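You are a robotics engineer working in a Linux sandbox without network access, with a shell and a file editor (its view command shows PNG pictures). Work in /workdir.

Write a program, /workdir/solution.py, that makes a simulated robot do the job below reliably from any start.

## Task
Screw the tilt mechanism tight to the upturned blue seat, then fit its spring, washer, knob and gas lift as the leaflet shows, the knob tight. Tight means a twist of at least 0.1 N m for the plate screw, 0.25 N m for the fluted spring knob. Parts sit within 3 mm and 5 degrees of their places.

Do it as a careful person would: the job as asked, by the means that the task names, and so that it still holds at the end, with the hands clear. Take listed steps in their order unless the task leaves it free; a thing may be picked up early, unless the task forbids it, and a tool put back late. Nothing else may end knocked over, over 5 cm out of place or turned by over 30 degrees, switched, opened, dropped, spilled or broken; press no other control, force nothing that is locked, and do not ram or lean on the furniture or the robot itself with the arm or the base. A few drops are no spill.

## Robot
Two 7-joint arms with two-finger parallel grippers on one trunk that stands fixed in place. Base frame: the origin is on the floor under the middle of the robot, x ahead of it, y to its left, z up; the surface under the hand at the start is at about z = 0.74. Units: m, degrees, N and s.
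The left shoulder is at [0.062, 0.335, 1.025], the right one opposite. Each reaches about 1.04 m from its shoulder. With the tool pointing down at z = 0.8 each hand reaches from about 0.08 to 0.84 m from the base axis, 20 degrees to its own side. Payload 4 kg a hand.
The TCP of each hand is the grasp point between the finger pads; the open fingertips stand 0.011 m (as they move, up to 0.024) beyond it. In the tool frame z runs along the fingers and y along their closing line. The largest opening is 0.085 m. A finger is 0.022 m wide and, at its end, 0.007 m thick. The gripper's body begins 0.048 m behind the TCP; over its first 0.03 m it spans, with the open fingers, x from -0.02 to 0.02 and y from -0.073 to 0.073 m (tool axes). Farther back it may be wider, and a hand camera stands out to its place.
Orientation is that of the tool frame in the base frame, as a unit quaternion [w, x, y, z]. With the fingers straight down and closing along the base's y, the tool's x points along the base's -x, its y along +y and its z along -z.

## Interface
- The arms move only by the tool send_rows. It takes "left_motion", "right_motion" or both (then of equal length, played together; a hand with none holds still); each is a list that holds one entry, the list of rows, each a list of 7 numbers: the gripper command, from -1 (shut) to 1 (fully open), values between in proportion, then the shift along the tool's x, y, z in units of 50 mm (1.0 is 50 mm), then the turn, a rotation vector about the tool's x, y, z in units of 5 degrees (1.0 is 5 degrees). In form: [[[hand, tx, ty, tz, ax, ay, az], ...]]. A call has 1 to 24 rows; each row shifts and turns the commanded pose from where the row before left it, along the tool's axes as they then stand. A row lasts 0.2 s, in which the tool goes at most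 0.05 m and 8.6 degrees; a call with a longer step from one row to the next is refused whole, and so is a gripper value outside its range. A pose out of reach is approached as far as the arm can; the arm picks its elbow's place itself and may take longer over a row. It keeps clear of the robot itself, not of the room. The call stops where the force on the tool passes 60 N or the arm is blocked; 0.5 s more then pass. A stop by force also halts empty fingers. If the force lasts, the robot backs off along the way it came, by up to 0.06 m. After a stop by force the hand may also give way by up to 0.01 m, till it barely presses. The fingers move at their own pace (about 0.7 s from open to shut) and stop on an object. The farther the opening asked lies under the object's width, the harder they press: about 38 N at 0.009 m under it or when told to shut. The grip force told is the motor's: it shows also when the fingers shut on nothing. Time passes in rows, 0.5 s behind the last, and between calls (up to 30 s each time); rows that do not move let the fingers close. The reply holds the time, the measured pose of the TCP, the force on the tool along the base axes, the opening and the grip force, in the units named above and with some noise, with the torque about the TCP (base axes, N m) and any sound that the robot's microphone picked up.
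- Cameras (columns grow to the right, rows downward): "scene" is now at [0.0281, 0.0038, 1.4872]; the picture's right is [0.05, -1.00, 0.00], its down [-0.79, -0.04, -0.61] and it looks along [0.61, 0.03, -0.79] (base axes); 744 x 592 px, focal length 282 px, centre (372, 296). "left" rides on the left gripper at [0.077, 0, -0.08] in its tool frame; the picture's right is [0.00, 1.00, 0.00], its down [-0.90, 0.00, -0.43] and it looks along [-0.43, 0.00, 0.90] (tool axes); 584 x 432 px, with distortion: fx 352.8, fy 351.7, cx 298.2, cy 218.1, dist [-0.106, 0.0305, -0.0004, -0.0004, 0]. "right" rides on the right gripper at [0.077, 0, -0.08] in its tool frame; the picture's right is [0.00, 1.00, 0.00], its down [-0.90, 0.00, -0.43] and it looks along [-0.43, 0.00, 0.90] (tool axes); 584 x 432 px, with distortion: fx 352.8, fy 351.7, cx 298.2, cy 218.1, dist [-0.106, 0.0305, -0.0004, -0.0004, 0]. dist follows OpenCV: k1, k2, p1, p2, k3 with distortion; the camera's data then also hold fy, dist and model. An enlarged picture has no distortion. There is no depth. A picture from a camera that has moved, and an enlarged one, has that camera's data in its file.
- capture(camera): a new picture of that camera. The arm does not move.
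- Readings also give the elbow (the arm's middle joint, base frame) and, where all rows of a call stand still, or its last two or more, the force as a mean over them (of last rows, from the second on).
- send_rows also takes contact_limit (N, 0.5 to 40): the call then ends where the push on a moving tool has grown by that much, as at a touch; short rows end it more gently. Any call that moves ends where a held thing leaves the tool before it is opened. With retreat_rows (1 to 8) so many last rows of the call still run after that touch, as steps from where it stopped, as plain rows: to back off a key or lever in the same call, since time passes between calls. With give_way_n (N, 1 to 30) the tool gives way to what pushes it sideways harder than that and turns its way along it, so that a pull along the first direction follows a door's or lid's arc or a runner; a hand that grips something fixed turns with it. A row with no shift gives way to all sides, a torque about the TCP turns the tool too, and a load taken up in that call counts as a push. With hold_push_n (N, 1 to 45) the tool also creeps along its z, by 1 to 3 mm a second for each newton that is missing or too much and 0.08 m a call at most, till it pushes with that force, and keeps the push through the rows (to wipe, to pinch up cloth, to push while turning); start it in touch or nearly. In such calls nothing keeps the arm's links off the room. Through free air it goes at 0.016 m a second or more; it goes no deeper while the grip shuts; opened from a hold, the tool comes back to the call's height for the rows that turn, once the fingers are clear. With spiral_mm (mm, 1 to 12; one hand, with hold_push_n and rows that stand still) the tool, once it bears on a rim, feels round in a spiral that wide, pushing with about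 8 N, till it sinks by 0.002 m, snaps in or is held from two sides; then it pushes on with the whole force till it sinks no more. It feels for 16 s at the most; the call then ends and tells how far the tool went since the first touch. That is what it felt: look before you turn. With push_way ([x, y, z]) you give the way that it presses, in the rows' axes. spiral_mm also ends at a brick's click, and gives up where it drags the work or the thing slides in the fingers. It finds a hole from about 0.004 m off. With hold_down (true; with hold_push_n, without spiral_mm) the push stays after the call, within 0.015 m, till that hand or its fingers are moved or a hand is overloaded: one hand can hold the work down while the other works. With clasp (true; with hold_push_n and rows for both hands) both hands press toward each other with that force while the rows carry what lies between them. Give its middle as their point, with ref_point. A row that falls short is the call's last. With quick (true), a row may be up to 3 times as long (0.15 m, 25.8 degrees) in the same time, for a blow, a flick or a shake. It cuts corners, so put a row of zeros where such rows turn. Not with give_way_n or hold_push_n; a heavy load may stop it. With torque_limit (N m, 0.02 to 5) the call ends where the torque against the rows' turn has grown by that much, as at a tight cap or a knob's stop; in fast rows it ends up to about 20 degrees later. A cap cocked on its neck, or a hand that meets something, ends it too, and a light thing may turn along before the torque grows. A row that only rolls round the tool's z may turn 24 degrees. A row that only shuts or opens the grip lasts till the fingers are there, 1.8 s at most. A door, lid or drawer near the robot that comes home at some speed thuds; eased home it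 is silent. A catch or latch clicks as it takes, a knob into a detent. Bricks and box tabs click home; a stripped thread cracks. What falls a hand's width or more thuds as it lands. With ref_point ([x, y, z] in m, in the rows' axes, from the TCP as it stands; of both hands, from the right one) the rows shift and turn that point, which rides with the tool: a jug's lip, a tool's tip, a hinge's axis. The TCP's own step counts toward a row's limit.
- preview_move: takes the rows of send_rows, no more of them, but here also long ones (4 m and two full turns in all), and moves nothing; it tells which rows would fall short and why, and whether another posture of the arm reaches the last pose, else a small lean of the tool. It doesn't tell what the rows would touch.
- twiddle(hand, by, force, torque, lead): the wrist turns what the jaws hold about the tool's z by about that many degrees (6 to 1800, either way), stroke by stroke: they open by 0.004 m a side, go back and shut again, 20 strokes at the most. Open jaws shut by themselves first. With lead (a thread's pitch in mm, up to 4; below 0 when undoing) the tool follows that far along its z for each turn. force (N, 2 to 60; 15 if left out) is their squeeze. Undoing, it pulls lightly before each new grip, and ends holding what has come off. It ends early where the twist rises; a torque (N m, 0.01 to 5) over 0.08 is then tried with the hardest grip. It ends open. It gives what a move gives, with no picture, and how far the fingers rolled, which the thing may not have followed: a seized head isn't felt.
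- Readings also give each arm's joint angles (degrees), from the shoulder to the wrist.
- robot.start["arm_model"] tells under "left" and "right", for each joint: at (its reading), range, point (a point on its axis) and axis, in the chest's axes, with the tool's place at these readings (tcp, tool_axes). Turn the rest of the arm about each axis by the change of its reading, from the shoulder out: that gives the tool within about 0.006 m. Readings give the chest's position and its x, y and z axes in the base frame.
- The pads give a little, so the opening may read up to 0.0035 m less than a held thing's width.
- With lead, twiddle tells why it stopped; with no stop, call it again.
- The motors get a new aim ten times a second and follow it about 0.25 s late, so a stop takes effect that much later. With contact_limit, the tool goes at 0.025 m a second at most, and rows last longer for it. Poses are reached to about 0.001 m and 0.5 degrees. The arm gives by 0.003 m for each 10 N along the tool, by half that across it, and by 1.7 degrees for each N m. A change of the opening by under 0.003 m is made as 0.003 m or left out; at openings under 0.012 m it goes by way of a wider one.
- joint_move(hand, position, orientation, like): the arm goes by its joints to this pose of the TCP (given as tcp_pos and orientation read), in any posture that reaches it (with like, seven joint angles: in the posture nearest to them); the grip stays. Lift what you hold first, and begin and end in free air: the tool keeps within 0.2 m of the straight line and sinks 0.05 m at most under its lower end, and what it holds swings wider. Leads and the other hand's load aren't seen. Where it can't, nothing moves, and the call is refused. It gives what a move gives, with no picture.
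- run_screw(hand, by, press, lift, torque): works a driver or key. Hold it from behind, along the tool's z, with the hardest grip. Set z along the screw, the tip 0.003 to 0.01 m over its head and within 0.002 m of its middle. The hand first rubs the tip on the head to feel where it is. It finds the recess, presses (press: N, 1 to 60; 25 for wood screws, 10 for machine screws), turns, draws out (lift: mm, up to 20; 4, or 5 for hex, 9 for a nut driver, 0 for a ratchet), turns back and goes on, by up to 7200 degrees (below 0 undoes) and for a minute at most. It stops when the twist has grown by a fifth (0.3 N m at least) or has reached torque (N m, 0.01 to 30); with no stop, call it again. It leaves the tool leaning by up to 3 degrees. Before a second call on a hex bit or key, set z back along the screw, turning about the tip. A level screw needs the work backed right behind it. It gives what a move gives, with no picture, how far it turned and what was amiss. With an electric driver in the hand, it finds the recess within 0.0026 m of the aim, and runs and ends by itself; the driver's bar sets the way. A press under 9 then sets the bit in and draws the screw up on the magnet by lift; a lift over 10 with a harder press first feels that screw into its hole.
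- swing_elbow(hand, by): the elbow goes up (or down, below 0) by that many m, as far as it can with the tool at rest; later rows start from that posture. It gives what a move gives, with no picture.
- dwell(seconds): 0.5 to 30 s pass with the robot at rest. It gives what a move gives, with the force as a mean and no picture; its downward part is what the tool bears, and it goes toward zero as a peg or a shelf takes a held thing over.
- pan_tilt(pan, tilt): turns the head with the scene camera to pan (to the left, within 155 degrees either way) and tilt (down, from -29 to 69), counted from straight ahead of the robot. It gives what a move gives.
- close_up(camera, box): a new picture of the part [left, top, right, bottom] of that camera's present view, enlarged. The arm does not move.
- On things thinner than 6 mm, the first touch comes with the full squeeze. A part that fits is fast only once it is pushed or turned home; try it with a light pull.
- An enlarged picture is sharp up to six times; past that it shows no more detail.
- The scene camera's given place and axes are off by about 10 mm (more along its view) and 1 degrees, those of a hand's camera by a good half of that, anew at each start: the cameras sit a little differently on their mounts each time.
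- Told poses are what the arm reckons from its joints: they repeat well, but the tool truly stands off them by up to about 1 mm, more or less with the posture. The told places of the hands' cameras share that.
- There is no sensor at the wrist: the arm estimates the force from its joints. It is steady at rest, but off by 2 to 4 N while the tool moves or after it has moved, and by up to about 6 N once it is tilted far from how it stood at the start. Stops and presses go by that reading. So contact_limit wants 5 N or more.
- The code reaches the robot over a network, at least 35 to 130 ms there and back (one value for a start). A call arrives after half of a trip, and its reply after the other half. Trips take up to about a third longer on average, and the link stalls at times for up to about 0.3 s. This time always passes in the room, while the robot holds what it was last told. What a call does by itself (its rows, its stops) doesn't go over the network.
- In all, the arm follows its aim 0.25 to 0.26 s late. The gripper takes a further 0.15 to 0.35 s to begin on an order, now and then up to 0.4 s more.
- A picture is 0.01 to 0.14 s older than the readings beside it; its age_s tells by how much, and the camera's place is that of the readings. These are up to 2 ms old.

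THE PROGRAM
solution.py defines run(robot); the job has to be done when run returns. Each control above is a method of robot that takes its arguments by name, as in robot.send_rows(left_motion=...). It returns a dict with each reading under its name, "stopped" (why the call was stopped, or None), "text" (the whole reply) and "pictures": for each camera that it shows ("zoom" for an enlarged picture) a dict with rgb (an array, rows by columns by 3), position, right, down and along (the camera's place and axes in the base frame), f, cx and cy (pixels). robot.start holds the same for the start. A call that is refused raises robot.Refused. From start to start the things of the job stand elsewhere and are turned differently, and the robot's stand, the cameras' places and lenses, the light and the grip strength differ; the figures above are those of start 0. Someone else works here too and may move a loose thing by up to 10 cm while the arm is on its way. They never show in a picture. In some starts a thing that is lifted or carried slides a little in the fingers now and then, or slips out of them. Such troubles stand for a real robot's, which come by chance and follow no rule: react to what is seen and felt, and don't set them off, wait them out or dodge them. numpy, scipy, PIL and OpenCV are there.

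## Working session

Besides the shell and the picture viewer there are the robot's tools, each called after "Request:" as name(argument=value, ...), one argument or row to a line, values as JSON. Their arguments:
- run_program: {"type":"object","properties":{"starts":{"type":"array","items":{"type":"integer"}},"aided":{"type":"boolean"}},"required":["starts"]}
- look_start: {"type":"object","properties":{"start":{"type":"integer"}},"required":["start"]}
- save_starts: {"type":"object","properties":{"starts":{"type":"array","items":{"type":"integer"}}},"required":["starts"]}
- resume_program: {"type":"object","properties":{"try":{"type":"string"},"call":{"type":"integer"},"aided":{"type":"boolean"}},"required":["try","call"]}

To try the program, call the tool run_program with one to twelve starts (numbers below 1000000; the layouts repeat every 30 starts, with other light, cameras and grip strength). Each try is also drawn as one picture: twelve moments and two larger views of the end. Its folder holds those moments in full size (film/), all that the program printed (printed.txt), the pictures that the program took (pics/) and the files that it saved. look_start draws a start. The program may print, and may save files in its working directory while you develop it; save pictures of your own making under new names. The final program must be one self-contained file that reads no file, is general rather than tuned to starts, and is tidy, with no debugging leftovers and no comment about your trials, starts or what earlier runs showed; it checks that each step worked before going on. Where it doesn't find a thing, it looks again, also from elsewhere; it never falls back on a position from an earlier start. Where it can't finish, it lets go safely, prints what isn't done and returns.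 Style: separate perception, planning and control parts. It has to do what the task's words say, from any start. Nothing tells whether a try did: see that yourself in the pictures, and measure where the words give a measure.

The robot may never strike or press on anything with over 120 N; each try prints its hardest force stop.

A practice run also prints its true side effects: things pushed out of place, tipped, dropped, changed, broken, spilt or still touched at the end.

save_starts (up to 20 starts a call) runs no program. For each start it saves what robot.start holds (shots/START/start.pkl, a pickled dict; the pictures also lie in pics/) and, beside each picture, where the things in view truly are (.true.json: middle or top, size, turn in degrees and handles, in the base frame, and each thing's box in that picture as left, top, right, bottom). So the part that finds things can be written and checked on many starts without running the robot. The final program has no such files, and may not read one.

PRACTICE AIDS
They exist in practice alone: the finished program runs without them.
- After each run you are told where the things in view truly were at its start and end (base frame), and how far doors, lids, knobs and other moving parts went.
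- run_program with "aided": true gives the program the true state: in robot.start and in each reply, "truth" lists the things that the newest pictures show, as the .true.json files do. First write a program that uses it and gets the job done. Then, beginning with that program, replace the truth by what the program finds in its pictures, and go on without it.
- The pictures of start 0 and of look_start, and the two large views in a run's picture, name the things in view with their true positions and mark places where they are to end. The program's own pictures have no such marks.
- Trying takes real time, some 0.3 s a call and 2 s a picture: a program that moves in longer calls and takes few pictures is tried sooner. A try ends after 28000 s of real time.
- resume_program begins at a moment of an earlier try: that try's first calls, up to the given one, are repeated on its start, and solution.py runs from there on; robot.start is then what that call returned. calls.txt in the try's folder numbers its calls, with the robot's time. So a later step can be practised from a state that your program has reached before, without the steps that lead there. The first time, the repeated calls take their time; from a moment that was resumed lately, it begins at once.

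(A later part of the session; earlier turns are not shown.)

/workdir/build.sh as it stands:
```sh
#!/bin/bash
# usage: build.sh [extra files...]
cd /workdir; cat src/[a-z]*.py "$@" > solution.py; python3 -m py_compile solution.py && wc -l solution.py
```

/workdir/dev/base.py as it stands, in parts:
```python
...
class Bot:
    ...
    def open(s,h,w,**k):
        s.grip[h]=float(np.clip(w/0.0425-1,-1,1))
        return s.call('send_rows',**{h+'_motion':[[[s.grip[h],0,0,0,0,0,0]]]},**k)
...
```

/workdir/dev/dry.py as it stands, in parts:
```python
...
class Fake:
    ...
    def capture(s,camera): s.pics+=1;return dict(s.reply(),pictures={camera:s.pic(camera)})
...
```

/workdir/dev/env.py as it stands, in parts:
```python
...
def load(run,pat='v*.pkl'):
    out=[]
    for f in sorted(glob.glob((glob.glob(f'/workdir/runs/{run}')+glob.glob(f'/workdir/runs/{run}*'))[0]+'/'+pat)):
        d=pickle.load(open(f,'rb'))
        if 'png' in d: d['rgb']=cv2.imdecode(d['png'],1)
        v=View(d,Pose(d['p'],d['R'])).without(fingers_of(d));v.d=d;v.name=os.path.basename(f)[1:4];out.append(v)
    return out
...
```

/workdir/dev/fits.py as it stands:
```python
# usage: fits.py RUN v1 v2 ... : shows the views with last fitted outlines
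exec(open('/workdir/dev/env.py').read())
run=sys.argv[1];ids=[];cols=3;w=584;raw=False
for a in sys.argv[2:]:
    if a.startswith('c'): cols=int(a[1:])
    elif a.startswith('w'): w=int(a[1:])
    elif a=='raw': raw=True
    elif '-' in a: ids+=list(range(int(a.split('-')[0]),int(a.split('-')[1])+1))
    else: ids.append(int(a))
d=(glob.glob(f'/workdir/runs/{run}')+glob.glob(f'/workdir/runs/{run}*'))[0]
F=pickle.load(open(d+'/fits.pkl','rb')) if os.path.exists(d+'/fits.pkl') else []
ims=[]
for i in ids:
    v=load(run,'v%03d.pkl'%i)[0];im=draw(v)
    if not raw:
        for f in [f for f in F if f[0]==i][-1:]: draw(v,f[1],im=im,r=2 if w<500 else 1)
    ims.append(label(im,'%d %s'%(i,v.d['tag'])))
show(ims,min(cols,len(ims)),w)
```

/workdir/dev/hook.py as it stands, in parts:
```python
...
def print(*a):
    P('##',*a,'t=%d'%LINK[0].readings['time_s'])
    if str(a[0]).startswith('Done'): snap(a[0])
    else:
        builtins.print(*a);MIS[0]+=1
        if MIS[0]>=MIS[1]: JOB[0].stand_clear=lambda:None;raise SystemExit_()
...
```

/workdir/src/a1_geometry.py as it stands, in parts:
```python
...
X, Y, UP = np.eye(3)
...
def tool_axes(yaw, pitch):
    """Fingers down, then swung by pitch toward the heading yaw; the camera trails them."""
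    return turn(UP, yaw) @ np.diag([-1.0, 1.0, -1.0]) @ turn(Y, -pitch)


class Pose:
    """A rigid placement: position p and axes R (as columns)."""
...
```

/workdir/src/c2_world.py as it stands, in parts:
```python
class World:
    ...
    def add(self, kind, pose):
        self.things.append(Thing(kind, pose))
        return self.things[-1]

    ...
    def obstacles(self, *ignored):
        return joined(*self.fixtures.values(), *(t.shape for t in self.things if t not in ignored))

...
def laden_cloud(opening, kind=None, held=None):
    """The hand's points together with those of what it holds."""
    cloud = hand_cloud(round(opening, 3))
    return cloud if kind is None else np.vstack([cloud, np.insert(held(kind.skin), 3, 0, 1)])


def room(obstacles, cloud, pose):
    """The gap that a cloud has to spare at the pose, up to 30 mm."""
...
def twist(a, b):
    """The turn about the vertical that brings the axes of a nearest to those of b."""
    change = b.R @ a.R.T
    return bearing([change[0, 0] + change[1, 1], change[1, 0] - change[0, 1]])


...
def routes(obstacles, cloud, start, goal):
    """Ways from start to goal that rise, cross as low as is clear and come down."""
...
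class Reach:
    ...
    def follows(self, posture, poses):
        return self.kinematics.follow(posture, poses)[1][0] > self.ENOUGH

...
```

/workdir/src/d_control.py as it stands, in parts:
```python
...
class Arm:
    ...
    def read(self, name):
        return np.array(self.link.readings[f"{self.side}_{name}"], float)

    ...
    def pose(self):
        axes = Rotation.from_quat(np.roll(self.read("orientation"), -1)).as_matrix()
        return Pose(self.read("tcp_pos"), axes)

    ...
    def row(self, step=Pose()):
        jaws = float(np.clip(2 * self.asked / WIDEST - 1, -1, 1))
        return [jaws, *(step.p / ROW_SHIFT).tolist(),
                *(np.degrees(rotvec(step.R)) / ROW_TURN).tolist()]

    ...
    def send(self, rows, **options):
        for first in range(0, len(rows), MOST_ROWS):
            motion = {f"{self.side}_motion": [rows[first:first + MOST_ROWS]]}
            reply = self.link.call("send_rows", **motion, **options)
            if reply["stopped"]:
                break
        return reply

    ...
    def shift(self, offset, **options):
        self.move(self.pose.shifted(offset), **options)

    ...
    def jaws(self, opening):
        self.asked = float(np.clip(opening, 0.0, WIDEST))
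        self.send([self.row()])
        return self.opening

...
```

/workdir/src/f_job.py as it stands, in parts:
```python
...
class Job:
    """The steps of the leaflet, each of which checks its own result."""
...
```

```bash
cd /workdir; grep -v "refused\|q 0.[01]" runs/039_start16/out.txt | awk '$1>=400 && $1<=1340' | cut -c1-150
```

```text
450 ## Mishap: the right arm finds no way. t=428
462   set down, lowerings 1
471 round screw v85-87 [577.2 -365.6 743.2] from [0.0 -0.1 2.3] q 0.36 err [-0.8 -0.6 -0.8] tilt 81/81
471 plan right screw [577.2 -365.6 743.2] final cost 4.7 -54 27 w [11.0]
478  near pick v88-88 [0.5 0.2 -0.2] q 0.66
483  took screw op [10.4] off [0.2 -1.0 0.3] F [0.1 0.1 1.1]
542 ## Mishap: the right arm finds no way. t=478
554   set down, lowerings 1
559   joint_move right [-48  24 -56  81  11  62  21]
566 round screw v89-91 [577.8 -365.3 743.5] from [0.0 -0.6 2.0] q 0.39 err [-1.2 -0.3 -0.5] tilt 81/81
566 plan right screw [629.9 -334.3 743.5] rest cost 1.3 9 9 w [11.0]
573  near pick v92-92 [1.6 -0.0 0.5] q 0.57
578  took screw op [10.8] off [-0.0 -0.6 0.5] F [-0.8 -0.2  2.2]
592   set down, lowerings 1
601 round screw v93-95 [620.6 -365.0 743.0] from [0.8 0.7 2.5] q 0.41 err [-0.4 -0.0 -1.0] tilt 81/81
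601 plan right screw [620.6 -365.0 743.0] final cost 3.8 -54 27 w [11.0]
607  near pick v96-96 [0.1 0.1 0.9] q 0.64
614  took screw op [10.4] off [0.5 -0.5 0.1] F [ 1.5 -0.9  0.4]
624  near find_hole v97-98 [0.2 0.2 -0.0] q 0.65
625  held screw v99-99 foot [0.2 -0.2 -0.3] turn 0.5 q 0.59 err [0.6 0.9 -0.2] tilt 1/1
630   joint_move right [  58   15   25   85  -13   56 -164]
635   lower to [789.8] foot [697.5 190.5 790.3] F [ 0.8 -1.6  3. ]
635   insert True taps 1  -8.0 foot-mouth [0.1 -0.1 -8.0]
649  near find_hole v100-101 [1.9 0.1 0.0] q 0.77
649  near screw_height v100-101 [-2.1 0.0 0.1] q 0.78
649 screw 0 [-11.9] askew [0.3]
649 plan right screw [577.8 -365.3 743.5] final cost 3.9 -46 35 w [11.0]
654   joint_move right [-48  32 -69  91  18  33  17]
658  near pick v102-102 [0.1 0.0 0.5] q 0.58
664  took screw op [10.4] off [0.3 0.1 -0.2] F [ 0.8 -0.5 -0.5]
674  near find_hole v103-104 [0.7 2.4 0.0] q 0.60
675  held screw v105-105 foot [0.3 -0.0 -0.2] turn 0.8 q 0.62 err [-0.2 0.3 -0.0] tilt 1/1
680   lower to [788.3] foot [719.7 17.5 789.3] F [ 0.2  0.  -0.3]
680   insert True taps 1  -7.5 foot-mouth [0.0 -0.3 -7.5]
691  near find_hole v106-107 [1.9 0.3 0.0] q 0.83
691  near screw_height v106-107 [-1.4 0.1 -0.0] q 0.78
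691 screw 1 [-12.0] askew [0.6]
691 plan right screw [466.1 -190.8 743.4] rest cost 2.9 -8 -8 w [11.0]
698  near pick v108-108 [0.6 0.0 1.0] q 0.65
704  took screw op [11.2] off [0.4 0.3 -0.4] F [ 0.2 -1.2  1.2]
716   set down, lowerings 1
726 round screw v109-111 [636.1 -366.2 743.3] from [-0.1 0.1 2.2] q 0.37 err [-0.9 -0.2 -0.7] tilt 81/82
726 plan right screw [636.1 -366.2 743.3] final cost 3.2 -46 35 w [11.0]
733  near pick v112-112 [0.4 0.3 0.2] q 0.58
738  took screw op [10.4] off [-0.3 0.5 -0.0] F [-0.5 -0.7  0.9]
743   joint_move right [  41   15   -4   87  -11   44 -159]
749  near find_hole v113-114 [-0.5 -0.3 -0.0] q 0.61
750  held screw v115-115 foot [-0.4 0.0 -0.5] turn 0.4 q 0.59 err [0.2 0.6 0.6] tilt 0/1
757   lower to [790.1] foot [596.7 190.3 789.9] F [ 0.9 -0.5 -0.6]
757   insert True taps 1  -8.7 foot-mouth [0.1 0.1 -8.7]
758    send_rows stopped in row 1 (right hand): the force on the tool passed its limit at 60 N (the readings are from after the stop); the commanded p
770  near find_hole v116-117 [-2.7 -5.0 -0.0] q 0.80
770  near screw_height v116-117 [1.6 1.2 0.1] q 0.75
770 screw 2 [-11.9] askew [2.0]
776  flat v118-119 [-1.1 -0.5 0.0] -0.98 q 0.91
788 level electric driver v120-121 [756.5 -177.9 746.0] -2.1 q 0.67 err [0.5 0.1 -42.5] tilt 0/0
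793  near take_standing v122-122 [-0.0 0.1 0.8] q 0.67
800  took electric driver op [45.2] off [-0.1 0.4 -0.5] F [-0.8 -0.3  0.7]
809  near find_hole v123-124 [1.2 -7.9 0.0] q 0.43
809  near screw_height v123-124 [8.4 8.0 -9.4] q 0.44
809 screw 0 None askew [9.5]
822  flat v125-126 [-1.8 -1.8 0.0] -0.19 q 0.89
830  near find_hole v127-128 [1.9 -0.3 0.0] q 0.71
830  near screw_height v127-128 [-0.9 1.1 0.1] q 0.78
830 screw 0 [-11.9] askew [1.3]
836   joint_move right [  7  20 -46  79  36  46 149]
840  held electric driver v129-129 foot [-0.2 2.3 0.4] turn 0.9 q 0.69 err [-2.0 -0.3 -41.7] tilt 1/1
848    send_rows None ['heard: click']
850   drive True seat [([0.644, 0.09, 0.767], -92.0)]
859 ## Mishap: the right arm fell short by 4 mm. t=898
869 screw 0 None askew [3.0]
882  near screw_height v133-134 [0.1 -4.1 -11.1] q 0.22
882 screw 0 None askew [4.1]
888  near screw_height v135-136 [4.1 -4.8 -10.2] q 0.20
888 screw 0 None askew [6.3]
894   joint_move right [ -6  28 -70  79  67  71 112]
899  near find_hole v137-138 [7.2 -6.4 0.0] q 0.35
899  near screw_height v137-138 [-3.1 -6.0 -8.7] q 0.30
899 screw 3 None askew [6.7]
909  near find_hole v139-140 [3.3 -8.0 -0.0] q 0.32
909  near screw_height v139-140 [-4.0 -5.8 -9.3] q 0.23
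909 screw 3 None askew [7.1]
915  near find_hole v141-142 [3.5 -8.0 -0.0] q 0.34
915  near screw_height v141-142 [-3.8 -4.6 -9.2] q 0.25
915 screw 3 None askew [5.9]
926  near find_hole v143-144 [4.3 -6.2 -0.0] q 0.24
926  near screw_height v143-144 [8.4 3.7 -6.0] q 0.22
926 screw 1 None askew [9.2]
931   joint_move left [27 14 -3 79  1 77 -3]
937  near find_hole v145-146 [5.6 -7.3 -0.0] q 0.22
937  near screw_height v145-146 [7.1 6.3 -6.7] q 0.23
937 screw 1 None askew [9.5]
944  near find_hole v147-148 [5.4 -8.4 -0.0] q 0.24
944  near screw_height v147-148 [6.7 7.5 -9.9] q 0.26
944 screw 1 None askew [10.0]
955  near find_hole v149-150 [7.2 2.8 0.0] q 0.26
955  near screw_height v149-150 [5.1 -9.3 -8.2] q 0.38
955 screw 2 None askew [10.6]
967  near screw_height v151-152 [5.5 -9.0 -7.5] q 0.27
967 screw 2 None askew [10.5]
973  near screw_height v153-154 [5.8 -8.8 -8.4] q 0.30
973 screw 2 None askew [10.5]
982  held electric driver v155-155 foot [7.2 -2.6 1.9] turn 3.2 q 0.66 err [-2.3 0.3 -39.9] tilt 3/2
988   lower to [743.0] foot [757.3 -179.3 784.3] F [-0.1 -2.9 -1.8]
1006   lower to [743.0] foot [756.3 -179.3 748.2] F [ 0.7 -2.1 -2.6]
1006   insert True taps 8  -7.8 -25.7 -3.8 2.1 2.2 -2.9 -9.3 -61.8 foot-mouth [-0.2 -1.4 -61.8]
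1019 round screw v156-158 [575.2 -9.5 796.0] from [-6.2 11.6 7.2] q 0.21 err [2.2 5.5 1.0] tilt 39/0
1034 round screw v163-165 [646.0 12.8 826.9] from [-1.9 4.3 1.1] q 0.23 err [73.0 27.8 31.9] tilt 81/0
1058 round screw v173-175 [716.3 -27.8 795.0] from [-0.3 2.9 4.7] q 0.37 err [-0.7 -2.8 0.0] tilt 13/0
1085 round screw v183-185 [606.1 155.5 795.8] from [-0.2 1.5 6.9] q 0.44 err [-1.9 -2.5 0.8] tilt 21/0
1200   joint_move left [-14  22 -53  82  28  62 -26]
1224   joint_move left [-28  43 -94  81  62  82 -48]
1253   joint_move left [-28  22 -51  82  -2  67  48]
1264   joint_move left [-17  24 -60  82  43  72 -61]
1333 round screw v270-272 [570.1 -18.1 796.0] from [-0.6 2.0 3.7] q 0.43 err [-2.9 -3.1 1.0] tilt 27/0
1333 plan left screw [570.1 -18.1 796.0] final cost 1.1 -12 15 w [11.0]
1340  near pick v273-273 [0.6 0.5 -0.9] q 0.43
```

```bash
cd /workdir; awk '($1>=753 && $1<=762) || ($1>=841 && $1<=866)' runs/039_start16/trace.txt | cut -c1-190; grep -v "refused\|q 0.[01]" runs/039_start28/out.txt | awk '$1>=440 && $1<=830' | cut -c1-150
```

```text
753 763.3 send_rows r 2  [587.3 174.3 844.4] F [1.4, -1.4, 0.5] T [0.17, 0.28, 0.29] op [10.4] 
754 764.3 send_rows r 2  [588.1 175.3 846.6] F [-0.3, -1.0, 0.0] T [0.1, 0.12, 0.06] op [10.4] 
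755 765.3 send_rows r 2  [587.7 173.6 836.0] F [0.6, -1.2, -0.1] T [0.11, 0.17, 0.26] op [10.4] 
756 766.3 send_rows r 2  [587.7 174.3 836.3] F [0.9, -2.3, -0.2] T [0.26, 0.29, 0.29] op [10.4] 
757 769.5 send_rows r 13 {'contact_limit': 5.0} [587.9 174.4 825.3] F [0.9, -0.5, -0.6] T [0.16, 0.12, 0.24] op [10.4] 
758 770.6 send_rows r 1  [588.0 175.6 827.0] F [-1.3, -0.1, -1.0] T [0.07, -0.13, -0.02] op [20.3] stopped in row 1 (right hand): the force
759 772.0 send_rows r 4  [588.2 174.7 862.1] F [0.4, -0.4, 0.7] T [-0.04, 0.18, -0.03] op [21.2] 
761 773.1 send_rows r 2  [587.8 175.4 881.4] F [0.1, -0.7, 0.2] T [0.07, -0.05, 0.17] op [21.2] 
762 778.2 send_rows r 22  [399.3 -471.5 1138.4] F [0.3, -1.6, 1.9] T [0.31, 0.13, 0.13] op [21.2] 
842 877.0 send_rows r 2  [692.0 172.5 952.5] F [1.5, 1.3, -2.9] T [-0.05, 0.43, 0.15] op [43.6] 
843 877.9 send_rows r 2  [692.0 172.1 944.0] F [0.3, -2.7, -2.3] T [0.22, 0.27, 0.44] op [43.6] 
844 878.9 send_rows r 2  [691.4 172.8 945.0] F [1.9, -1.3, -3.6] T [0.19, 0.29, 0.37] op [43.6] 
845 879.9 send_rows r 2  [691.8 172.1 943.4] F [0.5, -0.7, -4.9] T [0.13, -0.05, 0.18] op [43.6] 
846 881.8 send_rows r 6 {'contact_limit': 5} [692.3 173.3 941.3] F [1.9, 0.6, -0.7] T [0.02, 0.29, 0.29] op [43.6] stopped in row 6 (right hand): the force
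847 884.4 send_rows r 10 {'hold_push_n': 15} [692.0 173.3 938.6] F [-0.2, -0.8, 10.3] T [-0.32, 0.67, 0.31] op [43.6] 
848 887.0 send_rows r 10 {'hold_push_n': 15} [692.8 173.8 935.0] F [0.3, -1.0, 11.5] T [-0.1, 0.37, 0.59] op [42.5] 
849 888.2 send_rows r 3  [692.6 173.7 935.0] F [2.4, 1.4, 5.5] T [0.09, 0.43, 0.24] op [42.5] 
850 890.3 send_rows r 4  [692.6 172.3 947.9] F [1.7, -1.0, -3.7] T [0.21, 0.32, 0.22] op [42.5] 
853 891.6 send_rows r 2  [692.9 171.8 967.7] F [1.4, -1.6, -2.7] T [0.1, 0.28, 0.31] op [42.5] 
854 893.7 send_rows r 4  [618.1 181.9 971.9] F [1.7, -2.4, -3.0] T [0.28, 0.27, 0.4] op [42.5] 
855 894.7 send_rows r 2  [617.0 181.3 973.2] F [0.6, -1.8, -2.3] T [0.12, 0.24, 0.35] op [42.5] 
857 896.5 send_rows r 5  [666.1 104.9 977.0] F [6.2, 5.2, -4.3] T [0.81, -0.71, 0.24] op [41.9] 
858 897.5 send_rows r 2  [665.5 103.8 976.8] F [10.0, 7.7, -3.7] T [1.24, -1.15, 0.22] op [41.9] 
859 898.5 send_rows r 2  [662.3 102.5 976.2] F [9.1, 7.9, 0.4] T [1.32, -0.83, 0.31] op [41.9] 
860 899.7 send_rows r 3  [660.2 96.8 987.1] F [-0.4, -1.3, -3.0] T [0.3, 0.03, 0.22] op [41.9] 
861 900.9 send_rows r 3  [662.0 102.4 995.2] F [0.9, -1.7, -3.0] T [0.26, 0.16, 0.23] op [41.9] 
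864 902.2 send_rows r 2  [662.6 102.3 1012.5] F [1.8, -1.3, -2.5] T [0.02, 0.37, 0.44] op [41.9] 
865 903.7 send_rows r 5  [617.8 181.8 1014.0] F [0.8, -0.4, -2.5] T [0.07, 0.17, 0.18] op [41.9] 
866 904.9 send_rows r 3  [617.8 181.7 972.5] F [2.1, -0.5, -2.7] T [0.0, 0.42, 0.43] op [41.9] 
443   joint_move left [ 44  20 -20  96  59  21 -62]
446  near pick v106-106 [1.7 -0.6 0.1] q 0.56
453  took screw op [10.4] off [-0.9 -0.0 0.0] F [-1.6 -0.5  1.4]
458   joint_move left [ -2  16 -17  83  30  69 114]
464  near find_hole v107-108 [-1.9 -0.7 -0.0] q 0.37
465  held screw v109-109 foot [0.7 0.3 -1.7] turn 4.2 q 0.54 err [0.9 0.4 -0.2] tilt 4/2
471   insert False taps 1  -2.9 foot-mouth [0.4 -0.3 12.4]
477  near find_hole v110-111 [-1.8 -0.6 -0.0] q 0.37
478  held screw v112-112 foot [-0.2 -0.3 0.0] turn 0.7 q 0.59 err [0.6 1.0 -0.4] tilt 3/2
510   insert False taps 7  -3.1 -3.0 -2.9 -2.7 -3.1 -2.9 -3.0 foot-mouth [0.8 -1.5 12.2]
516  near find_hole v113-114 [-2.1 -0.8 -0.0] q 0.37
517  held screw v115-115 foot [-0.2 -0.2 0.0] turn 0.5 q 0.61 err [0.5 0.3 0.1] tilt 3/2
547   insert False taps 7  -2.7 -2.8 -3.0 -2.9 -2.8 -2.7 -2.8 foot-mouth [0.7 -1.4 12.0]
553  near find_hole v116-117 [-1.1 -0.8 -0.0] q 0.42
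554  held screw v118-118 foot [-0.2 -0.1 0.0] turn 0.4 q 0.60 err [1.1 1.0 0.1] tilt 3/1
572   lower to [786.1] foot [697.8 192.7 785.4] F [-0.1  0.   0.3]
572   insert True taps 3  -2.4 -2.5 -8.7 foot-mouth [1.1 2.1 -12.2]
583  near find_hole v119-120 [1.7 -6.9 0.0] q 0.20
583  near screw_height v119-120 [-0.4 0.8 -0.6] q 0.77
583 screw 0 [-12.6] askew [0.9]
583 plan right screw [480.4 -125.4 751.7] rest cost 1.3 -6 -6 w [6.0]
593  near pick v121-121 [1.2 0.1 -1.1] q 0.47
598  took screw op [4.4] off [-0.2 0.4 -0.5] F [0.  1.2 1.1]
609   set down, lowerings 1
619 round screw v122-124 [554.7 -145.9 751.9] from [6.4 -9.3 10.6] q 0.30 err [-1.3 -0.9 -1.1] tilt 54/82
619 plan right screw [554.7 -145.9 751.9] final cost 3.2 -12 41 w [11.0]
626  near pick v125-125 [0.3 0.8 0.5] q 0.41
632 ## Mishap: the screw was missed. t=753
644 round screw v126-128 [558.6 -146.0 752.4] from [-2.8 -0.4 1.6] q 0.37 err [-1.4 -0.0 -0.6] tilt 81/82
644 plan right screw [519.9 -330.5 751.3] rest cost 1.3 -20 35 w [6.0]
651  near pick v129-129 [0.4 -0.9 0.2] q 0.63
656  took screw op [4.4] off [-0.0 0.3 -0.2] F [-0.2  0.6 -0.9]
667   set down, lowerings 1
677 round screw v130-132 [521.6 -405.3 743.6] from [-5.0 -4.7 1.9] q 0.29 err [-1.4 -0.3 -0.4] tilt 81/81
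677 plan right screw [521.6 -405.3 743.6] final cost 3.4 -40 41 w [11.0]
682  near pick v133-133 [1.3 0.5 -0.9] q 0.50
687  took screw op [10.4] off [0.1 -0.6 0.2] F [-0.2  1.6 -3. ]
695 ## Mishap: the right arm fell short by 4 mm. t=828
707   set down, lowerings 1
716 round screw v134-136 [522.9 -405.8 743.2] from [-1.0 -0.6 2.3] q 0.35 err [-1.1 0.2 -0.8] tilt 81/81
716 plan right screw [522.9 -405.8 743.2] final cost 3.8 -46 35 w [11.0]
721  near pick v137-137 [0.1 0.3 0.2] q 0.59
727  took screw op [10.4] off [0.3 -0.0 0.2] F [-1.2 -1.1 -3.9]
735 ## Mishap: the right arm fell short by 3 mm. t=878
741   joint_move right [-55  34 -72  91  24  33  10]
751   set down, lowerings 1
760 round screw v138-140 [530.6 -404.6 743.3] from [-7.2 -1.7 2.2] q 0.36 err [-0.4 0.4 -0.7] tilt 81/81
760 plan right screw [530.6 -404.6 743.3] final cost 4.5 -34 47 w [11.0]
765  near pick v141-141 [0.8 -1.0 -0.9] q 0.41
770  took screw op [10.4] off [0.3 0.4 0.1] F [-0.5  1.  -1.6]
777    send_rows stopped in row 5 (right hand): the arm was blocked (hand on something outside); the commanded pose is now the measured one []
777 ## Mishap: the right arm was stopped: stopped in row 5 (right hand): the arm was blocked (hand on something outside); the commanded pose is now th
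791   set down, lowerings 1
801 round screw v142-144 [530.0 -404.5 742.9] from [-0.1 0.1 2.6] q 0.36 err [-1.0 0.5 -1.1] tilt 81/81
801 plan right screw [530.0 -404.5 742.9] final cost 5.1 -54 27 w [11.0]
805   joint_move right [-49  30 -58  95  11  17  18]
810  near pick v145-145 [0.1 0.1 1.2] q 0.63
817  took screw op [10.4] off [0.7 -0.3 0.2] F [-0.9 -1.  -3.9]
824   joint_move right [  24   15   -6   84  -14   59 -144]
827 ## Mishap: the right arm fell short by 10 mm. t=1013
```

```bash
cd /workdir; awk '($1>=687 && $1<=697) || ($1>=728 && $1<=736) || ($1>=771 && $1<=779) || ($1>=818 && $1<=828)' runs/039_start28/trace.txt | cut -c1-170;  python3 dev/fits.py 039_start28 107 108 116 119 122 123 c3 w520; grep "level\|measure" runs/039_start28/out.txt | cut -c1-120 | head -12
```

```text
687 814.5 send_rows r 1  [505.8 -413.4 766.4] F [-0.2, 1.6, -3.0] T [-0.18, -0.27, -0.1] op [10.4] 
688 815.8 send_rows r 3  [505.7 -412.7 786.6] F [-1.2, 1.2, -2.7] T [-0.2, -0.39, -0.13] op [10.4] 
691 817.7 send_rows r 5  [505.5 -412.7 886.5] F [-1.5, -0.4, -3.0] T [0.04, -0.31, 0.09] op [10.4] 
692 823.4 send_rows r 24  [536.2 0.2 886.3] F [-0.8, 0.4, 0.1] T [-0.08, -0.17, 0.07] op [10.4] 
693 826.0 send_rows r 10  [700.0 -0.1 884.9] F [-9.5, -0.5, -1.6] T [-0.11, -0.17, 0.04] op [10.4] 
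694 827.0 send_rows r 2  [701.5 -0.4 884.8] F [-12.0, -2.0, -1.6] T [-0.07, 0.07, -0.01] op [10.4] 
695 828.1 send_rows r 2  [707.3 0.2 888.5] F [-4.2, -2.3, -1.6] T [0.11, -0.08, -0.06] op [10.4] 
696 829.3 send_rows r 3  [708.7 0.2 909.9] F [0.5, -0.2, 0.0] T [-0.01, 0.04, 0.06] op [10.4] 
728 866.4 send_rows r 3  [504.7 -414.5 785.3] F [-0.4, 0.7, -4.1] T [0.04, -0.43, -0.03] op [10.4] 
731 868.3 send_rows r 4  [504.7 -415.9 845.0] F [-0.4, 0.8, -2.7] T [-0.02, -0.27, 0.0] op [10.4] 
732 873.7 send_rows r 24  [653.2 -101.6 847.0] F [-0.8, -0.6, -0.9] T [0.04, -0.21, 0.03] op [10.4] 
733 876.1 send_rows r 9  [701.3 2.4 848.5] F [-4.0, -0.6, 0.6] T [0.02, -0.22, 0.05] op [10.8] 
734 877.2 send_rows r 2  [701.4 2.3 848.5] F [-7.7, -1.3, 2.3] T [0.03, -0.19, 0.06] op [10.8] 
735 878.2 send_rows r 2  [701.8 2.5 848.7] F [-12.0, -2.8, 5.6] T [0.11, -0.03, 0.09] op [10.8] 
736 879.4 send_rows r 3  [705.4 0.2 862.2] F [-4.8, -2.1, -2.1] T [-0.05, -0.18, -0.06] op [10.8] 
771 926.2 send_rows r 3  [516.6 -409.7 786.5] F [-2.5, 0.9, -3.7] T [-0.16, -0.69, -0.13] op [10.4] 
774 928.7 send_rows r 7  [515.7 -409.1 947.0] F [-0.7, 0.8, -3.9] T [-0.23, -0.4, 0.05] op [10.4] 
775 934.4 send_rows r 24  [660.4 -92.5 946.0] F [0.3, 0.2, 0.7] T [-0.24, 0.02, 0.07] op [10.4] 
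776 936.8 send_rows r 9  [707.9 12.8 945.2] F [-0.7, 0.1, -1.9] T [0.18, -0.21, -0.13] op [10.4] 
777 938.9 send_rows r 5  [711.2 31.1 890.7] F [0.3, -0.1, 0.0] T [0.08, -0.17, 0.15] op [10.4] stopped in row 5 (right hand): the arm w
778 940.3 send_rows r 3  [711.3 29.9 909.8] F [0.8, 0.5, -2.2] T [0.0, -0.02, 0.05] op [10.4] 
818 991.5 send_rows r 3  [508.8 -412.5 782.7] F [-0.6, -0.2, -6.5] T [0.09, -0.8, 0.0] op [10.4] 
820 993.2 send_rows r 2  [508.7 -412.8 803.3] F [0.2, 0.3, -3.8] T [0.04, -0.38, 0.04] op [10.4] 
821 996.9 send_rows r 15  [711.5 -321.7 1110.2] F [-0.1, 1.1, -2.7] T [-0.19, -0.34, 0.02] op [10.4] 
822 997.9 send_rows r 2  [709.5 -322.5 1109.8] F [-0.1, 1.5, -4.4] T [-0.18, -0.51, -0.07] op [10.4] 
823 998.9 send_rows r 2  [709.1 -319.8 1109.7] F [0.0, 0.9, -4.3] T [-0.11, -0.55, -0.16] op [10.4] 
824 1008.7 joint_move r 0  [497.7 -12.0 1110.4] F [-0.8, -0.4, -1.4] T [-0.02, -0.3, 0.07] op [10.4] 
826 1012.0 send_rows r 12  [694.8 11.1 887.8] F [-1.0, -0.7, -1.1] T [0.06, -0.15, -0.04] op [10.4] 
827 1013.2 send_rows r 3  [696.4 12.4 858.8] F [-2.9, 0.3, 8.4] T [-0.06, -0.36, -0.07] op [10.4] 
828 1014.4 send_rows r 3  [694.7 11.9 869.3] F [-1.0, 1.2, -1.4] T [-0.15, -0.15, -0.17] op [10.4] 
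29 level seat v1-2 [648.1 103.5 795.0] 0.1 q 0.79 err [0.1 -1.5 0.4] tilt 0/0
37 level gas lift v3-4 [753.4 385.7 749.0] -0.0 q 0.76 err [0.4 0.7 0.5] tilt 0/0
45 level tilt mechanism v5-6 [567.9 437.8 749.0] 0.1 q 0.75 err [-0.1 -0.2 -0.1] tilt 0/0
56 level electric driver v7-8 [766.4 -163.4 746.0] -9.5 q 0.68 err [-0.6 0.6 -42.5] tilt 0/0
63 level parts board v9-10 [576.4 -219.8 749.0] 0.1 q 0.81 err [-1.6 0.2 0.5] tilt 0/0
73 measure seat v12 [647.9 103.7 795.0] -0.04 err [-0.1 -1.3 0.4] tilt 0/0
80 measure tilt mechanism v14 [568.0 437.6 749.0] 0.05 err [0.0 -0.3 -0.1] tilt 0/0
139 measure tilt mechanism v17 [648.0 103.6 795.0] 0.04 err [0.0 0.6 -0.1] tilt 0/0
777    send_rows stopped in row 5 (right hand): the arm was blocked (hand on something outside); the commanded pose is n
777 ## Mishap: the right arm was stopped: stopped in row 5 (right hand): the arm was blocked (hand on something outside)
```

View /workdir/pics/s.png

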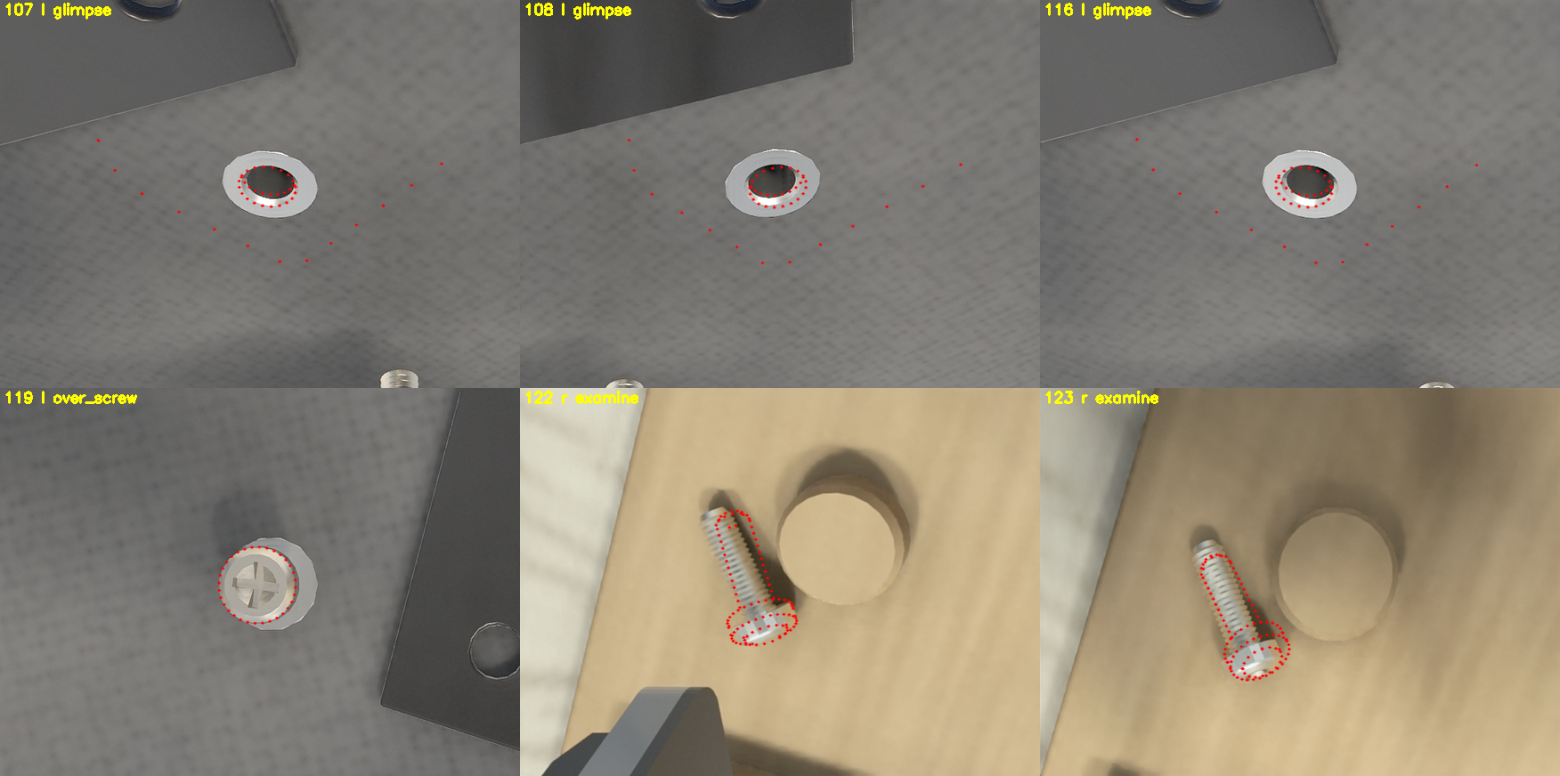

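```bash
cd /workdir; grep -v "refused\|q 0.[01]" runs/039_start28/out.txt | awk '$1>=130 && $1<=460' | cut -c1-150 | tail -22; python3 - <<'E'
import pickle,glob
last=None
for f in sorted(glob.glob('/workdir/runs/039_start28/v*.pkl')):
    d=pickle.load(open(f,'rb'))
    for t in d['truth'] or []:
        if 'mechanism' in t['name']:
            k=(t['centre'],t['yaw'])
            if k!=last: print(f[-8:],d['n'],d['tag'],k)
            last=k
E
```

```text
354   joint_move right [ 12  15  -3  87 -31  90 112]
358  near pick v96-96 [2.5 1.5 0.7] q 0.52
363  took screw op [10.4] off [-0.3 -0.4 0.3] F [ 1.3 -0.1  2.3]
374  near find_hole v97-98 [-0.9 -1.0 0.0] q 0.70
375  held screw v99-99 foot [-0.3 0.5 0.1] turn 0.8 q 0.54 err [-0.1 -0.3 -1.4] tilt 0/2
380   joint_move right [  44   17   15   93  -30   27 -145]
389   lower to [788.9] foot [574.9 15.5 791.3] F [-0.8  0.9  2. ]
389   insert True taps 2  -6.2 -6.1 foot-mouth [-0.1 0.1 -6.1]
399  near find_hole v100-101 [3.4 -1.6 -0.0] q 0.20
399  near screw_height v100-101 [-1.6 0.4 -1.5] q 0.78
399 screw 3 [-13.5] askew [1.7]
399 plan right screw [527.6 -172.0 752.9] rest cost 1.1 -6 -6 w [11.0]
407  near pick v102-102 [2.7 0.6 1.3] q 0.56
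412  took screw op [10.4] off [0.2 -0.0 -0.5] F [-0.4  0.7  0.8]
426   set down, lowerings 1
435 round screw v103-105 [515.3 -409.6 743.4] from [0.9 -0.4 2.1] q 0.38 err [-0.7 1.4 -0.6] tilt 81/81
435 plan left screw [515.3 -409.6 743.4] final cost 3.1 -54 27 w [11.0]
439   joint_move right [-28  15  -7  78  -1  78  21]
443   joint_move left [ 44  20 -20  96  59  21 -62]
446  near pick v106-106 [1.7 -0.6 0.1] q 0.56
453  took screw op [10.4] off [-0.9 -0.0 0.0] F [-1.6 -0.5  1.4]
458   joint_move left [ -2  16 -17  83  30  69 114]
v001.pkl 27 l locate ([0.608, 0.438, 0.798], -90.0)
v002.pkl 29 l locate ([0.638, 0.44, 0.764], -90.0)
v003.pkl 35 l locate ([0.608, 0.438, 0.798], -90.0)
v003.pkl 35 l locate ([0.638, 0.44, 0.764], -90.0)
v004.pkl 37 l locate ([0.608, 0.438, 0.798], -90.0)
v004.pkl 37 l locate ([0.638, 0.44, 0.764], -90.0)
v005.pkl 43 l locate ([0.608, 0.438, 0.798], -90.0)
v005.pkl 43 l locate ([0.638, 0.44, 0.764], -90.0)
v006.pkl 45 l locate ([0.608, 0.438, 0.798], -90.0)
v006.pkl 45 l locate ([0.638, 0.44, 0.764], -90.0)
v007.pkl 54 r locate ([0.608, 0.438, 0.798], -90.0)
v011.pkl 69 l over_holes ([0.638, 0.44, 0.764], -90.0)
v012.pkl 73 l over_holes ([0.608, 0.438, 0.798], -90.0)
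v013.pkl 77 l over_holes ([0.638, 0.44, 0.764], -90.0)
v014.pkl 80 l over_holes ([0.608, 0.438, 0.798], -90.0)
v014.pkl 80 l over_holes ([0.638, 0.44, 0.764], -90.0)
v015.pkl 86 l carry_mechanism ([0.608, 0.438, 0.798], -90.0)
v015.pkl 86 l carry_mechanism ([0.638, 0.44, 0.764], -90.0)
v016.pkl 135 l over_holes ([0.688, 0.103, 0.844], -90.0)
v016.pkl 135 l over_holes ([0.638, 0.44, 0.764], -90.0)
v017.pkl 139 l over_holes ([0.688, 0.103, 0.844], -90.0)
v100.pkl 397 r over_screw ([0.718, 0.042, 0.844], -118.0)
v107.pkl 462 l glimpse ([0.638, 0.44, 0.764], -90.0)
v108.pkl 464 l glimpse ([0.718, 0.042, 0.844], -118.0)
v108.pkl 464 l glimpse ([0.638, 0.44, 0.764], -90.0)
v109.pkl 465 l check_load ([0.718, 0.042, 0.844], -118.0)
v109.pkl 465 l check_load ([0.638, 0.44, 0.764], -90.0)
v110.pkl 475 l glimpse ([0.718, 0.042, 0.844], -118.0)
v110.pkl 475 l glimpse ([0.638, 0.44, 0.764], -90.0)
v111.pkl 477 l glimpse ([0.718, 0.042, 0.844], -118.0)
v111.pkl 477 l glimpse ([0.638, 0.44, 0.764], -90.0)
v112.pkl 478 l check_load ([0.718, 0.042, 0.844], -118.0)
v112.pkl 478 l check_load ([0.638, 0.44, 0.764], -90.0)
v113.pkl 514 l glimpse ([0.718, 0.042, 0.844], -118.0)
v113.pkl 514 l glimpse ([0.638, 0.44, 0.764], -90.0)
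v114.pkl 516 l glimpse ([0.718, 0.042, 0.844], -118.0)
v114.pkl 516 l glimpse ([0.638, 0.44, 0.764], -90.0)
v115.pkl 517 l check_load ([0.718, 0.042, 0.844], -118.0)
v115.pkl 517 l check_load ([0.638, 0.44, 0.764], -90.0)
v116.pkl 551 l glimpse ([0.718, 0.042, 0.844], -118.0)
v116.pkl 551 l glimpse ([0.638, 0.44, 0.764], -90.0)
v117.pkl 553 l glimpse ([0.718, 0.042, 0.844], -118.0)
v117.pkl 553 l glimpse ([0.638, 0.44, 0.764], -90.0)
v118.pkl 554 l check_load ([0.718, 0.042, 0.844], -118.0)
v118.pkl 554 l check_load ([0.638, 0.44, 0.764], -90.0)
v119.pkl 581 l over_screw ([0.718, 0.042, 0.844], -118.0)
v119.pkl 581 l over_screw ([0.638, 0.44, 0.764], -90.0)
v120.pkl 583 l over_screw ([0.718, 0.042, 0.844], -118.0)
v120.pkl 583 l over_screw ([0.638, 0.44, 0.764], -90.0)
v121.pkl 593 r pick ([0.718, 0.042, 0.844], -118.0)
v134.pkl 712 r examine ([0.779, 0.053, 0.844], -104.0)
v138.pkl 756 r examine ([0.779, 0.055, 0.844], -104.0)
v154.pkl 923 r examine ([0.779, 0.057, 0.844], -104.0)
v158.pkl 970 r examine ([0.778, 0.057, 0.844], -103.0)
```

```bash
cd /workdir; awk '($1>=363 && $1<=399)' runs/039_start28/trace.txt | cut -c1-170;  python3 dev/fits.py 039_start28 97 98 99 100 101 c3 w520
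```

```text
363 386.2 send_rows r 1  [557.7 -204.9 776.0] F [1.3, -0.1, 2.3] T [-0.1, 0.11, 0.2] op [10.4] 
364 387.4 send_rows r 3  [557.4 -204.8 795.9] F [-1.0, 0.0, 0.3] T [0.04, -0.12, -0.01] op [10.4] 
367 389.4 send_rows r 4  [557.8 -204.7 855.7] F [0.5, 0.0, 1.2] T [-0.16, -0.07, 0.09] op [10.4] 
368 394.8 send_rows r 24  [553.4 -110.6 855.6] F [0.8, 0.7, 0.0] T [-0.07, 0.09, -0.06] op [10.4] 
369 400.2 send_rows r 24  [549.8 -16.6 856.3] F [-0.2, -0.6, -1.6] T [0.19, -0.09, 0.01] op [10.4] 
370 402.6 send_rows r 9  [548.5 14.5 855.8] F [0.6, 0.2, -0.9] T [-0.15, 0.0, 0.07] op [10.4] 
371 403.7 send_rows r 2  [547.5 15.8 843.4] F [1.1, 0.2, -2.2] T [-0.01, -0.19, 0.14] op [10.4] 
373 405.0 send_rows r 3  [575.1 -12.4 842.4] F [0.1, -0.5, -2.9] T [0.07, -0.22, -0.04] op [10.4] 
377 406.8 send_rows r 2  [575.1 -12.2 863.1] F [-0.4, 0.5, -2.9] T [0.11, -0.33, 0.01] op [10.4] 
378 409.4 send_rows r 10  [577.1 44.8 1109.8] F [-0.1, -0.6, -2.7] T [0.22, -0.19, 0.02] op [10.4] 
379 410.4 send_rows r 2  [576.5 45.8 1110.3] F [0.7, -0.5, -2.8] T [0.24, -0.16, 0.07] op [10.4] 
380 413.4 joint_move r 0  [570.3 56.0 1110.5] F [0.3, 0.5, -4.3] T [0.17, -0.34, 0.07] op [10.4] 
382 416.1 send_rows r 10  [559.9 0.7 859.7] F [0.1, 0.3, -3.0] T [0.08, -0.3, 0.06] op [10.4] 
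383 417.1 send_rows r 2  [560.6 -0.0 839.9] F [-0.8, -0.3, -2.3] T [0.06, -0.2, 0.12] op [10.4] 
384 418.2 send_rows r 2  [560.4 1.2 830.6] F [-1.4, 1.0, -2.0] T [-0.15, -0.39, -0.15] op [10.4] 
385 419.2 send_rows r 2  [560.5 0.1 831.3] F [-0.3, 0.2, -2.9] T [0.06, -0.24, 0.14] op [10.4] 
386 420.3 send_rows r 2  [559.1 0.4 830.3] F [0.2, 0.6, -2.4] T [0.06, -0.16, -0.04] op [10.4] 
387 423.5 send_rows r 13 {'contact_limit': 5.0} [559.7 0.4 822.0] F [0.5, 0.4, 0.3] T [0.21, -0.36, 0.04] op [10.4] 
388 424.8 send_rows r 2 {'contact_limit': 5.0} [559.7 1.3 822.0] F [-0.7, -0.4, 1.2] T [0.73, -0.66, 0.03] op [10.4] stopped in row 2 (right hand): the force
389 426.0 send_rows r 3 {'contact_limit': 6.0} [559.7 0.7 822.0] F [-0.8, 0.9, 2.0] T [0.14, -0.26, 0.03] op [10.4] 
390 427.6 send_rows r 1  [559.6 0.7 821.8] F [0.9, 0.9, -2.9] T [0.07, -0.2, 0.08] op [20.4] 
391 429.0 send_rows r 4  [559.1 0.5 854.7] F [-0.4, 1.4, -3.1] T [-0.17, -0.47, -0.18] op [20.4] 
392 430.9 send_rows r 1  [559.1 0.4 854.6] F [-0.3, 1.3, -3.2] T [-0.14, -0.46, -0.17] op [84.8] 
395 436.5 send_rows r 24  [538.7 -28.3 845.1] F [-1.6, 0.7, 0.1] T [-0.06, -0.26, 0.02] op [84.8] 
396 439.0 send_rows r 9  [568.0 -28.0 844.7] F [0.1, -1.0, -1.8] T [0.03, -0.09, 0.15] op [84.8] 
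398 440.5 send_rows r 4  [528.8 30.1 844.5] F [0.3, 0.9, -0.7] T [-0.18, -0.04, -0.05] op [84.8] 
```

View /workdir/pics/s.png

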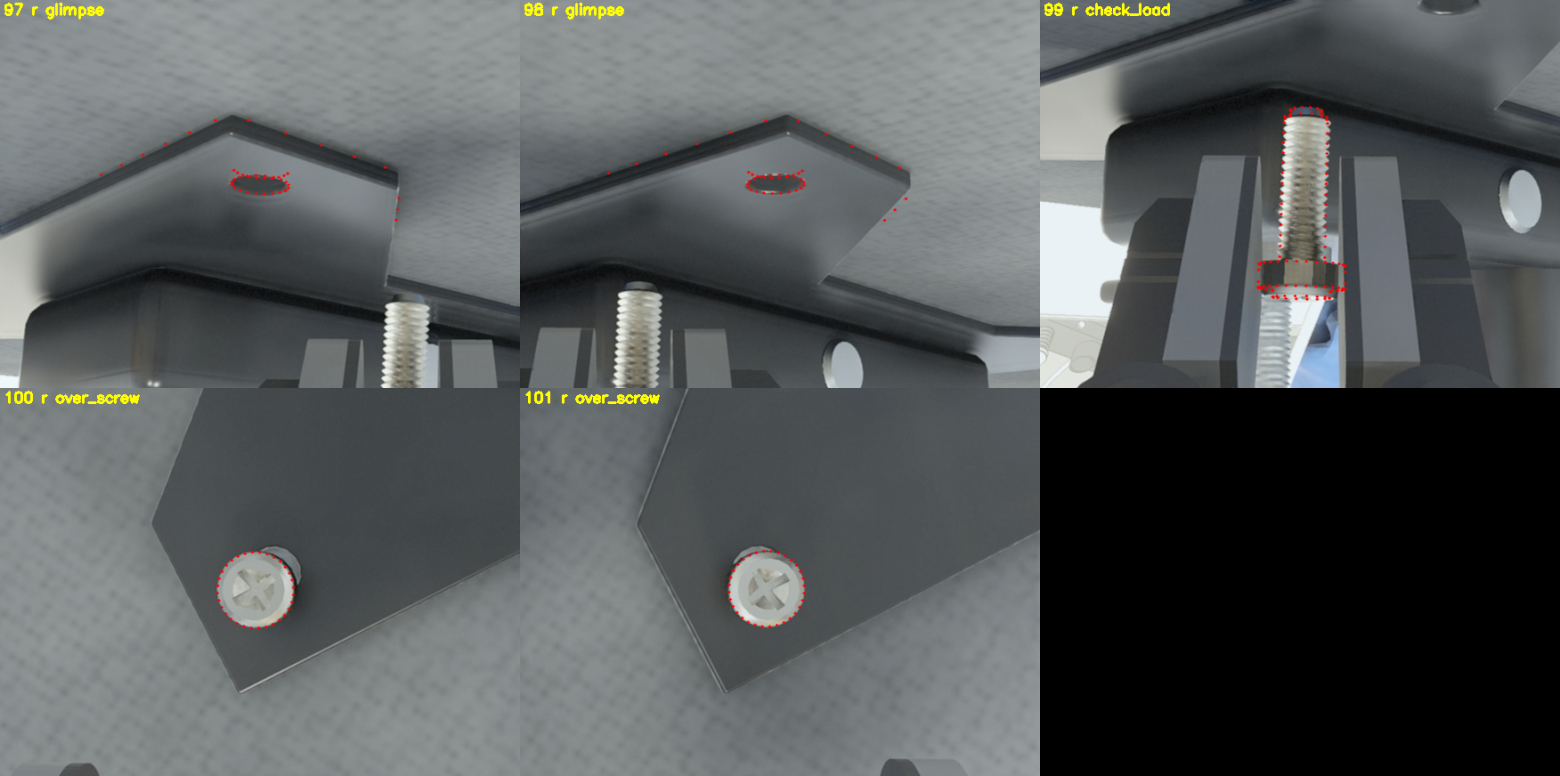

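```bash
cd /workdir; grep -n "" runs/039_start28/calls.txt | sed -n '386,400p' | cut -c1-300; cat src/a2_shapes.py; cat dev/x1.py | head -30
```

```text
386:386 420.3 s send_rows
387:387 423.5 s send_rows
388:388 424.8 s send_rows
389:389 426.0 s send_rows
390:390 427.6 s send_rows
391:391 429.0 s send_rows
392:392 430.9 s send_rows
393:393 431.0 s preview_move
394:394 431.1 s preview_move
395:395 436.5 s send_rows
396:396 439.0 s send_rows
397:397 439.1 s close_up
398:398 440.5 s send_rows
399:399 440.7 s close_up
400:400 447.4 s send_rows


# ======================================================================================
# The hand and the things, as shapes
# ======================================================================================

TABLE = 0.74
WIDEST, PAD_LENGTH = 0.085, 0.0375
MOUNT = Pose([0.077, 0, -0.079], spin(rotvec([[0, -0.903, -0.43], [1, 0, 0], [0, -0.43, 0.903]])))


def pad_rear(opening):
    """Where the pads begin along the tool's z; they swing forward as the jaws shut."""
    return np.interp(opening, [0.0, 0.012, 0.027, 0.042, 0.057, 0.072, 0.085],
                     [-0.0130, -0.0131, -0.0138, -0.0152, -0.0176, -0.0215, -0.0265])


def finger_shapes(opening):
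    """The pads, and the links behind them, in the tool frame."""
    gap, rear = opening / 2 / MM, pad_rear(opening) / MM
    wide = 45 + 28 * opening / WIDEST
    pads = [block(-11, 11, s * gap, s * (gap + 6.6), rear, rear + 37.5) for s in (1, -1)]
    links = [solid for s in (1, -1) for solid in (
        block(-8, 8, s * (gap + 5), s * (gap + 11), rear, rear + 20),
        block(-14, 14, s * (gap + 1), s * (gap + 22), rear - 22, rear),
        block(-20, 20, s * gap * 0.6, s * wide, -85, -40))]
    return joined(*pads), joined(*links, block(-20, 20, -30, 30, -95, -48))


HAND_BODY = joined(drum(38, -175, -90), drum(48, -370, -175), block(-55, -30, -20, 20, -122, -80),
                   block(37, 98, -15, 15, -118, -80), block(37, 85, -46, 46, -175, -140))

def run(robot):
    job=Job(robot);w=job.workers['right'];a=w.arm;a.asked=0.028
    def st(tag,r):
        o=robot.capture(camera='right');print(tag,(a.pose.p*1e3).round(1),a.force,a.opening,[l for l in r['text'].split('\n') if 'heard' in l],[(t['centre'][2],t.get('yaw')) for t in o['truth'] if t['name']=='plate screw' and norm(np.array(t['centre'][:2])-a.pose.p[:2])<0.02],[(t.get('tilt'),t['centre']) for t in o['truth'] if t['name'].startswith('electric cross screwdriver')][:1])
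    for k in range(9): st(k,a.press(15,2))
    r=a.send(a.rows([a.pose.shifted(0.008*UP)],0.2));st('up',r)
```

```bash
cd /workdir; ls runs/039_start28/snap*; cat > dev/x1.py <<'E'
import pickle
def run(robot):
    job=Job(robot);w=job.workers['right'];a=w.arm
    d=pickle.load(open(sorted(__import__('glob').glob('/workdir/runs/039_start28/snap3*.pkl'))[0],'rb'));K={k.name:k for k in globals().values() if isinstance(k,Kind)}
    for n,p,R,aa,b,c in d['things']: job.world.add(K[n],Pose(p,R))
    job.world.fixtures=d['fixtures']
    def st(tag):
        o=robot.capture(camera='scene');print(tag,(a.pose.p*1e3).round(0),a.read('joint angles').round(0),round(twist(Pose(R=tool_axes(0,0)),a.pose)),round(180-a.pose.tilt),'room %.3f'%room(job.world.obstacles(),laden_cloud(a.opening),a.pose),[(t['centre'],t['yaw']) for t in o['truth'] if t['name']=='small tilt mechanism'])
    st('start');a.asked=0.0204;a.send([a.row()]);st('open');a.shift(0.035*UP,pace=0.35,within=0.005);st('up');a.jaws(0.085);st('wide')
    v=pickle.load(open('/workdir/runs/039_start28/v100.pkl','rb'))['readings']
    goal=Pose(v['right_tcp_pos'],Rotation.from_quat(np.roll(v['right_orientation'],-1)).as_matrix())
    for route in routes(job.world.obstacles(),laden_cloud(a.opening),a.pose,goal):
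        print([(p.p*1e3).round(0) for p in route],w.reach.follows(a.posture,[a.pose,*route]))
        if w.reach.follows(a.posture,[a.pose,*route]): break
    rows=a.rows(route[1:],0.85)
    for k in range(0,len(rows),4): a.send(rows[k:k+4]);st(k)
E
./build.sh dev/x1.py
```

```text
runs/039_start28/snap139.pkl
runs/039_start28/snap350.pkl
runs/039_start28/snap63.pkl
2586 solution.py
```

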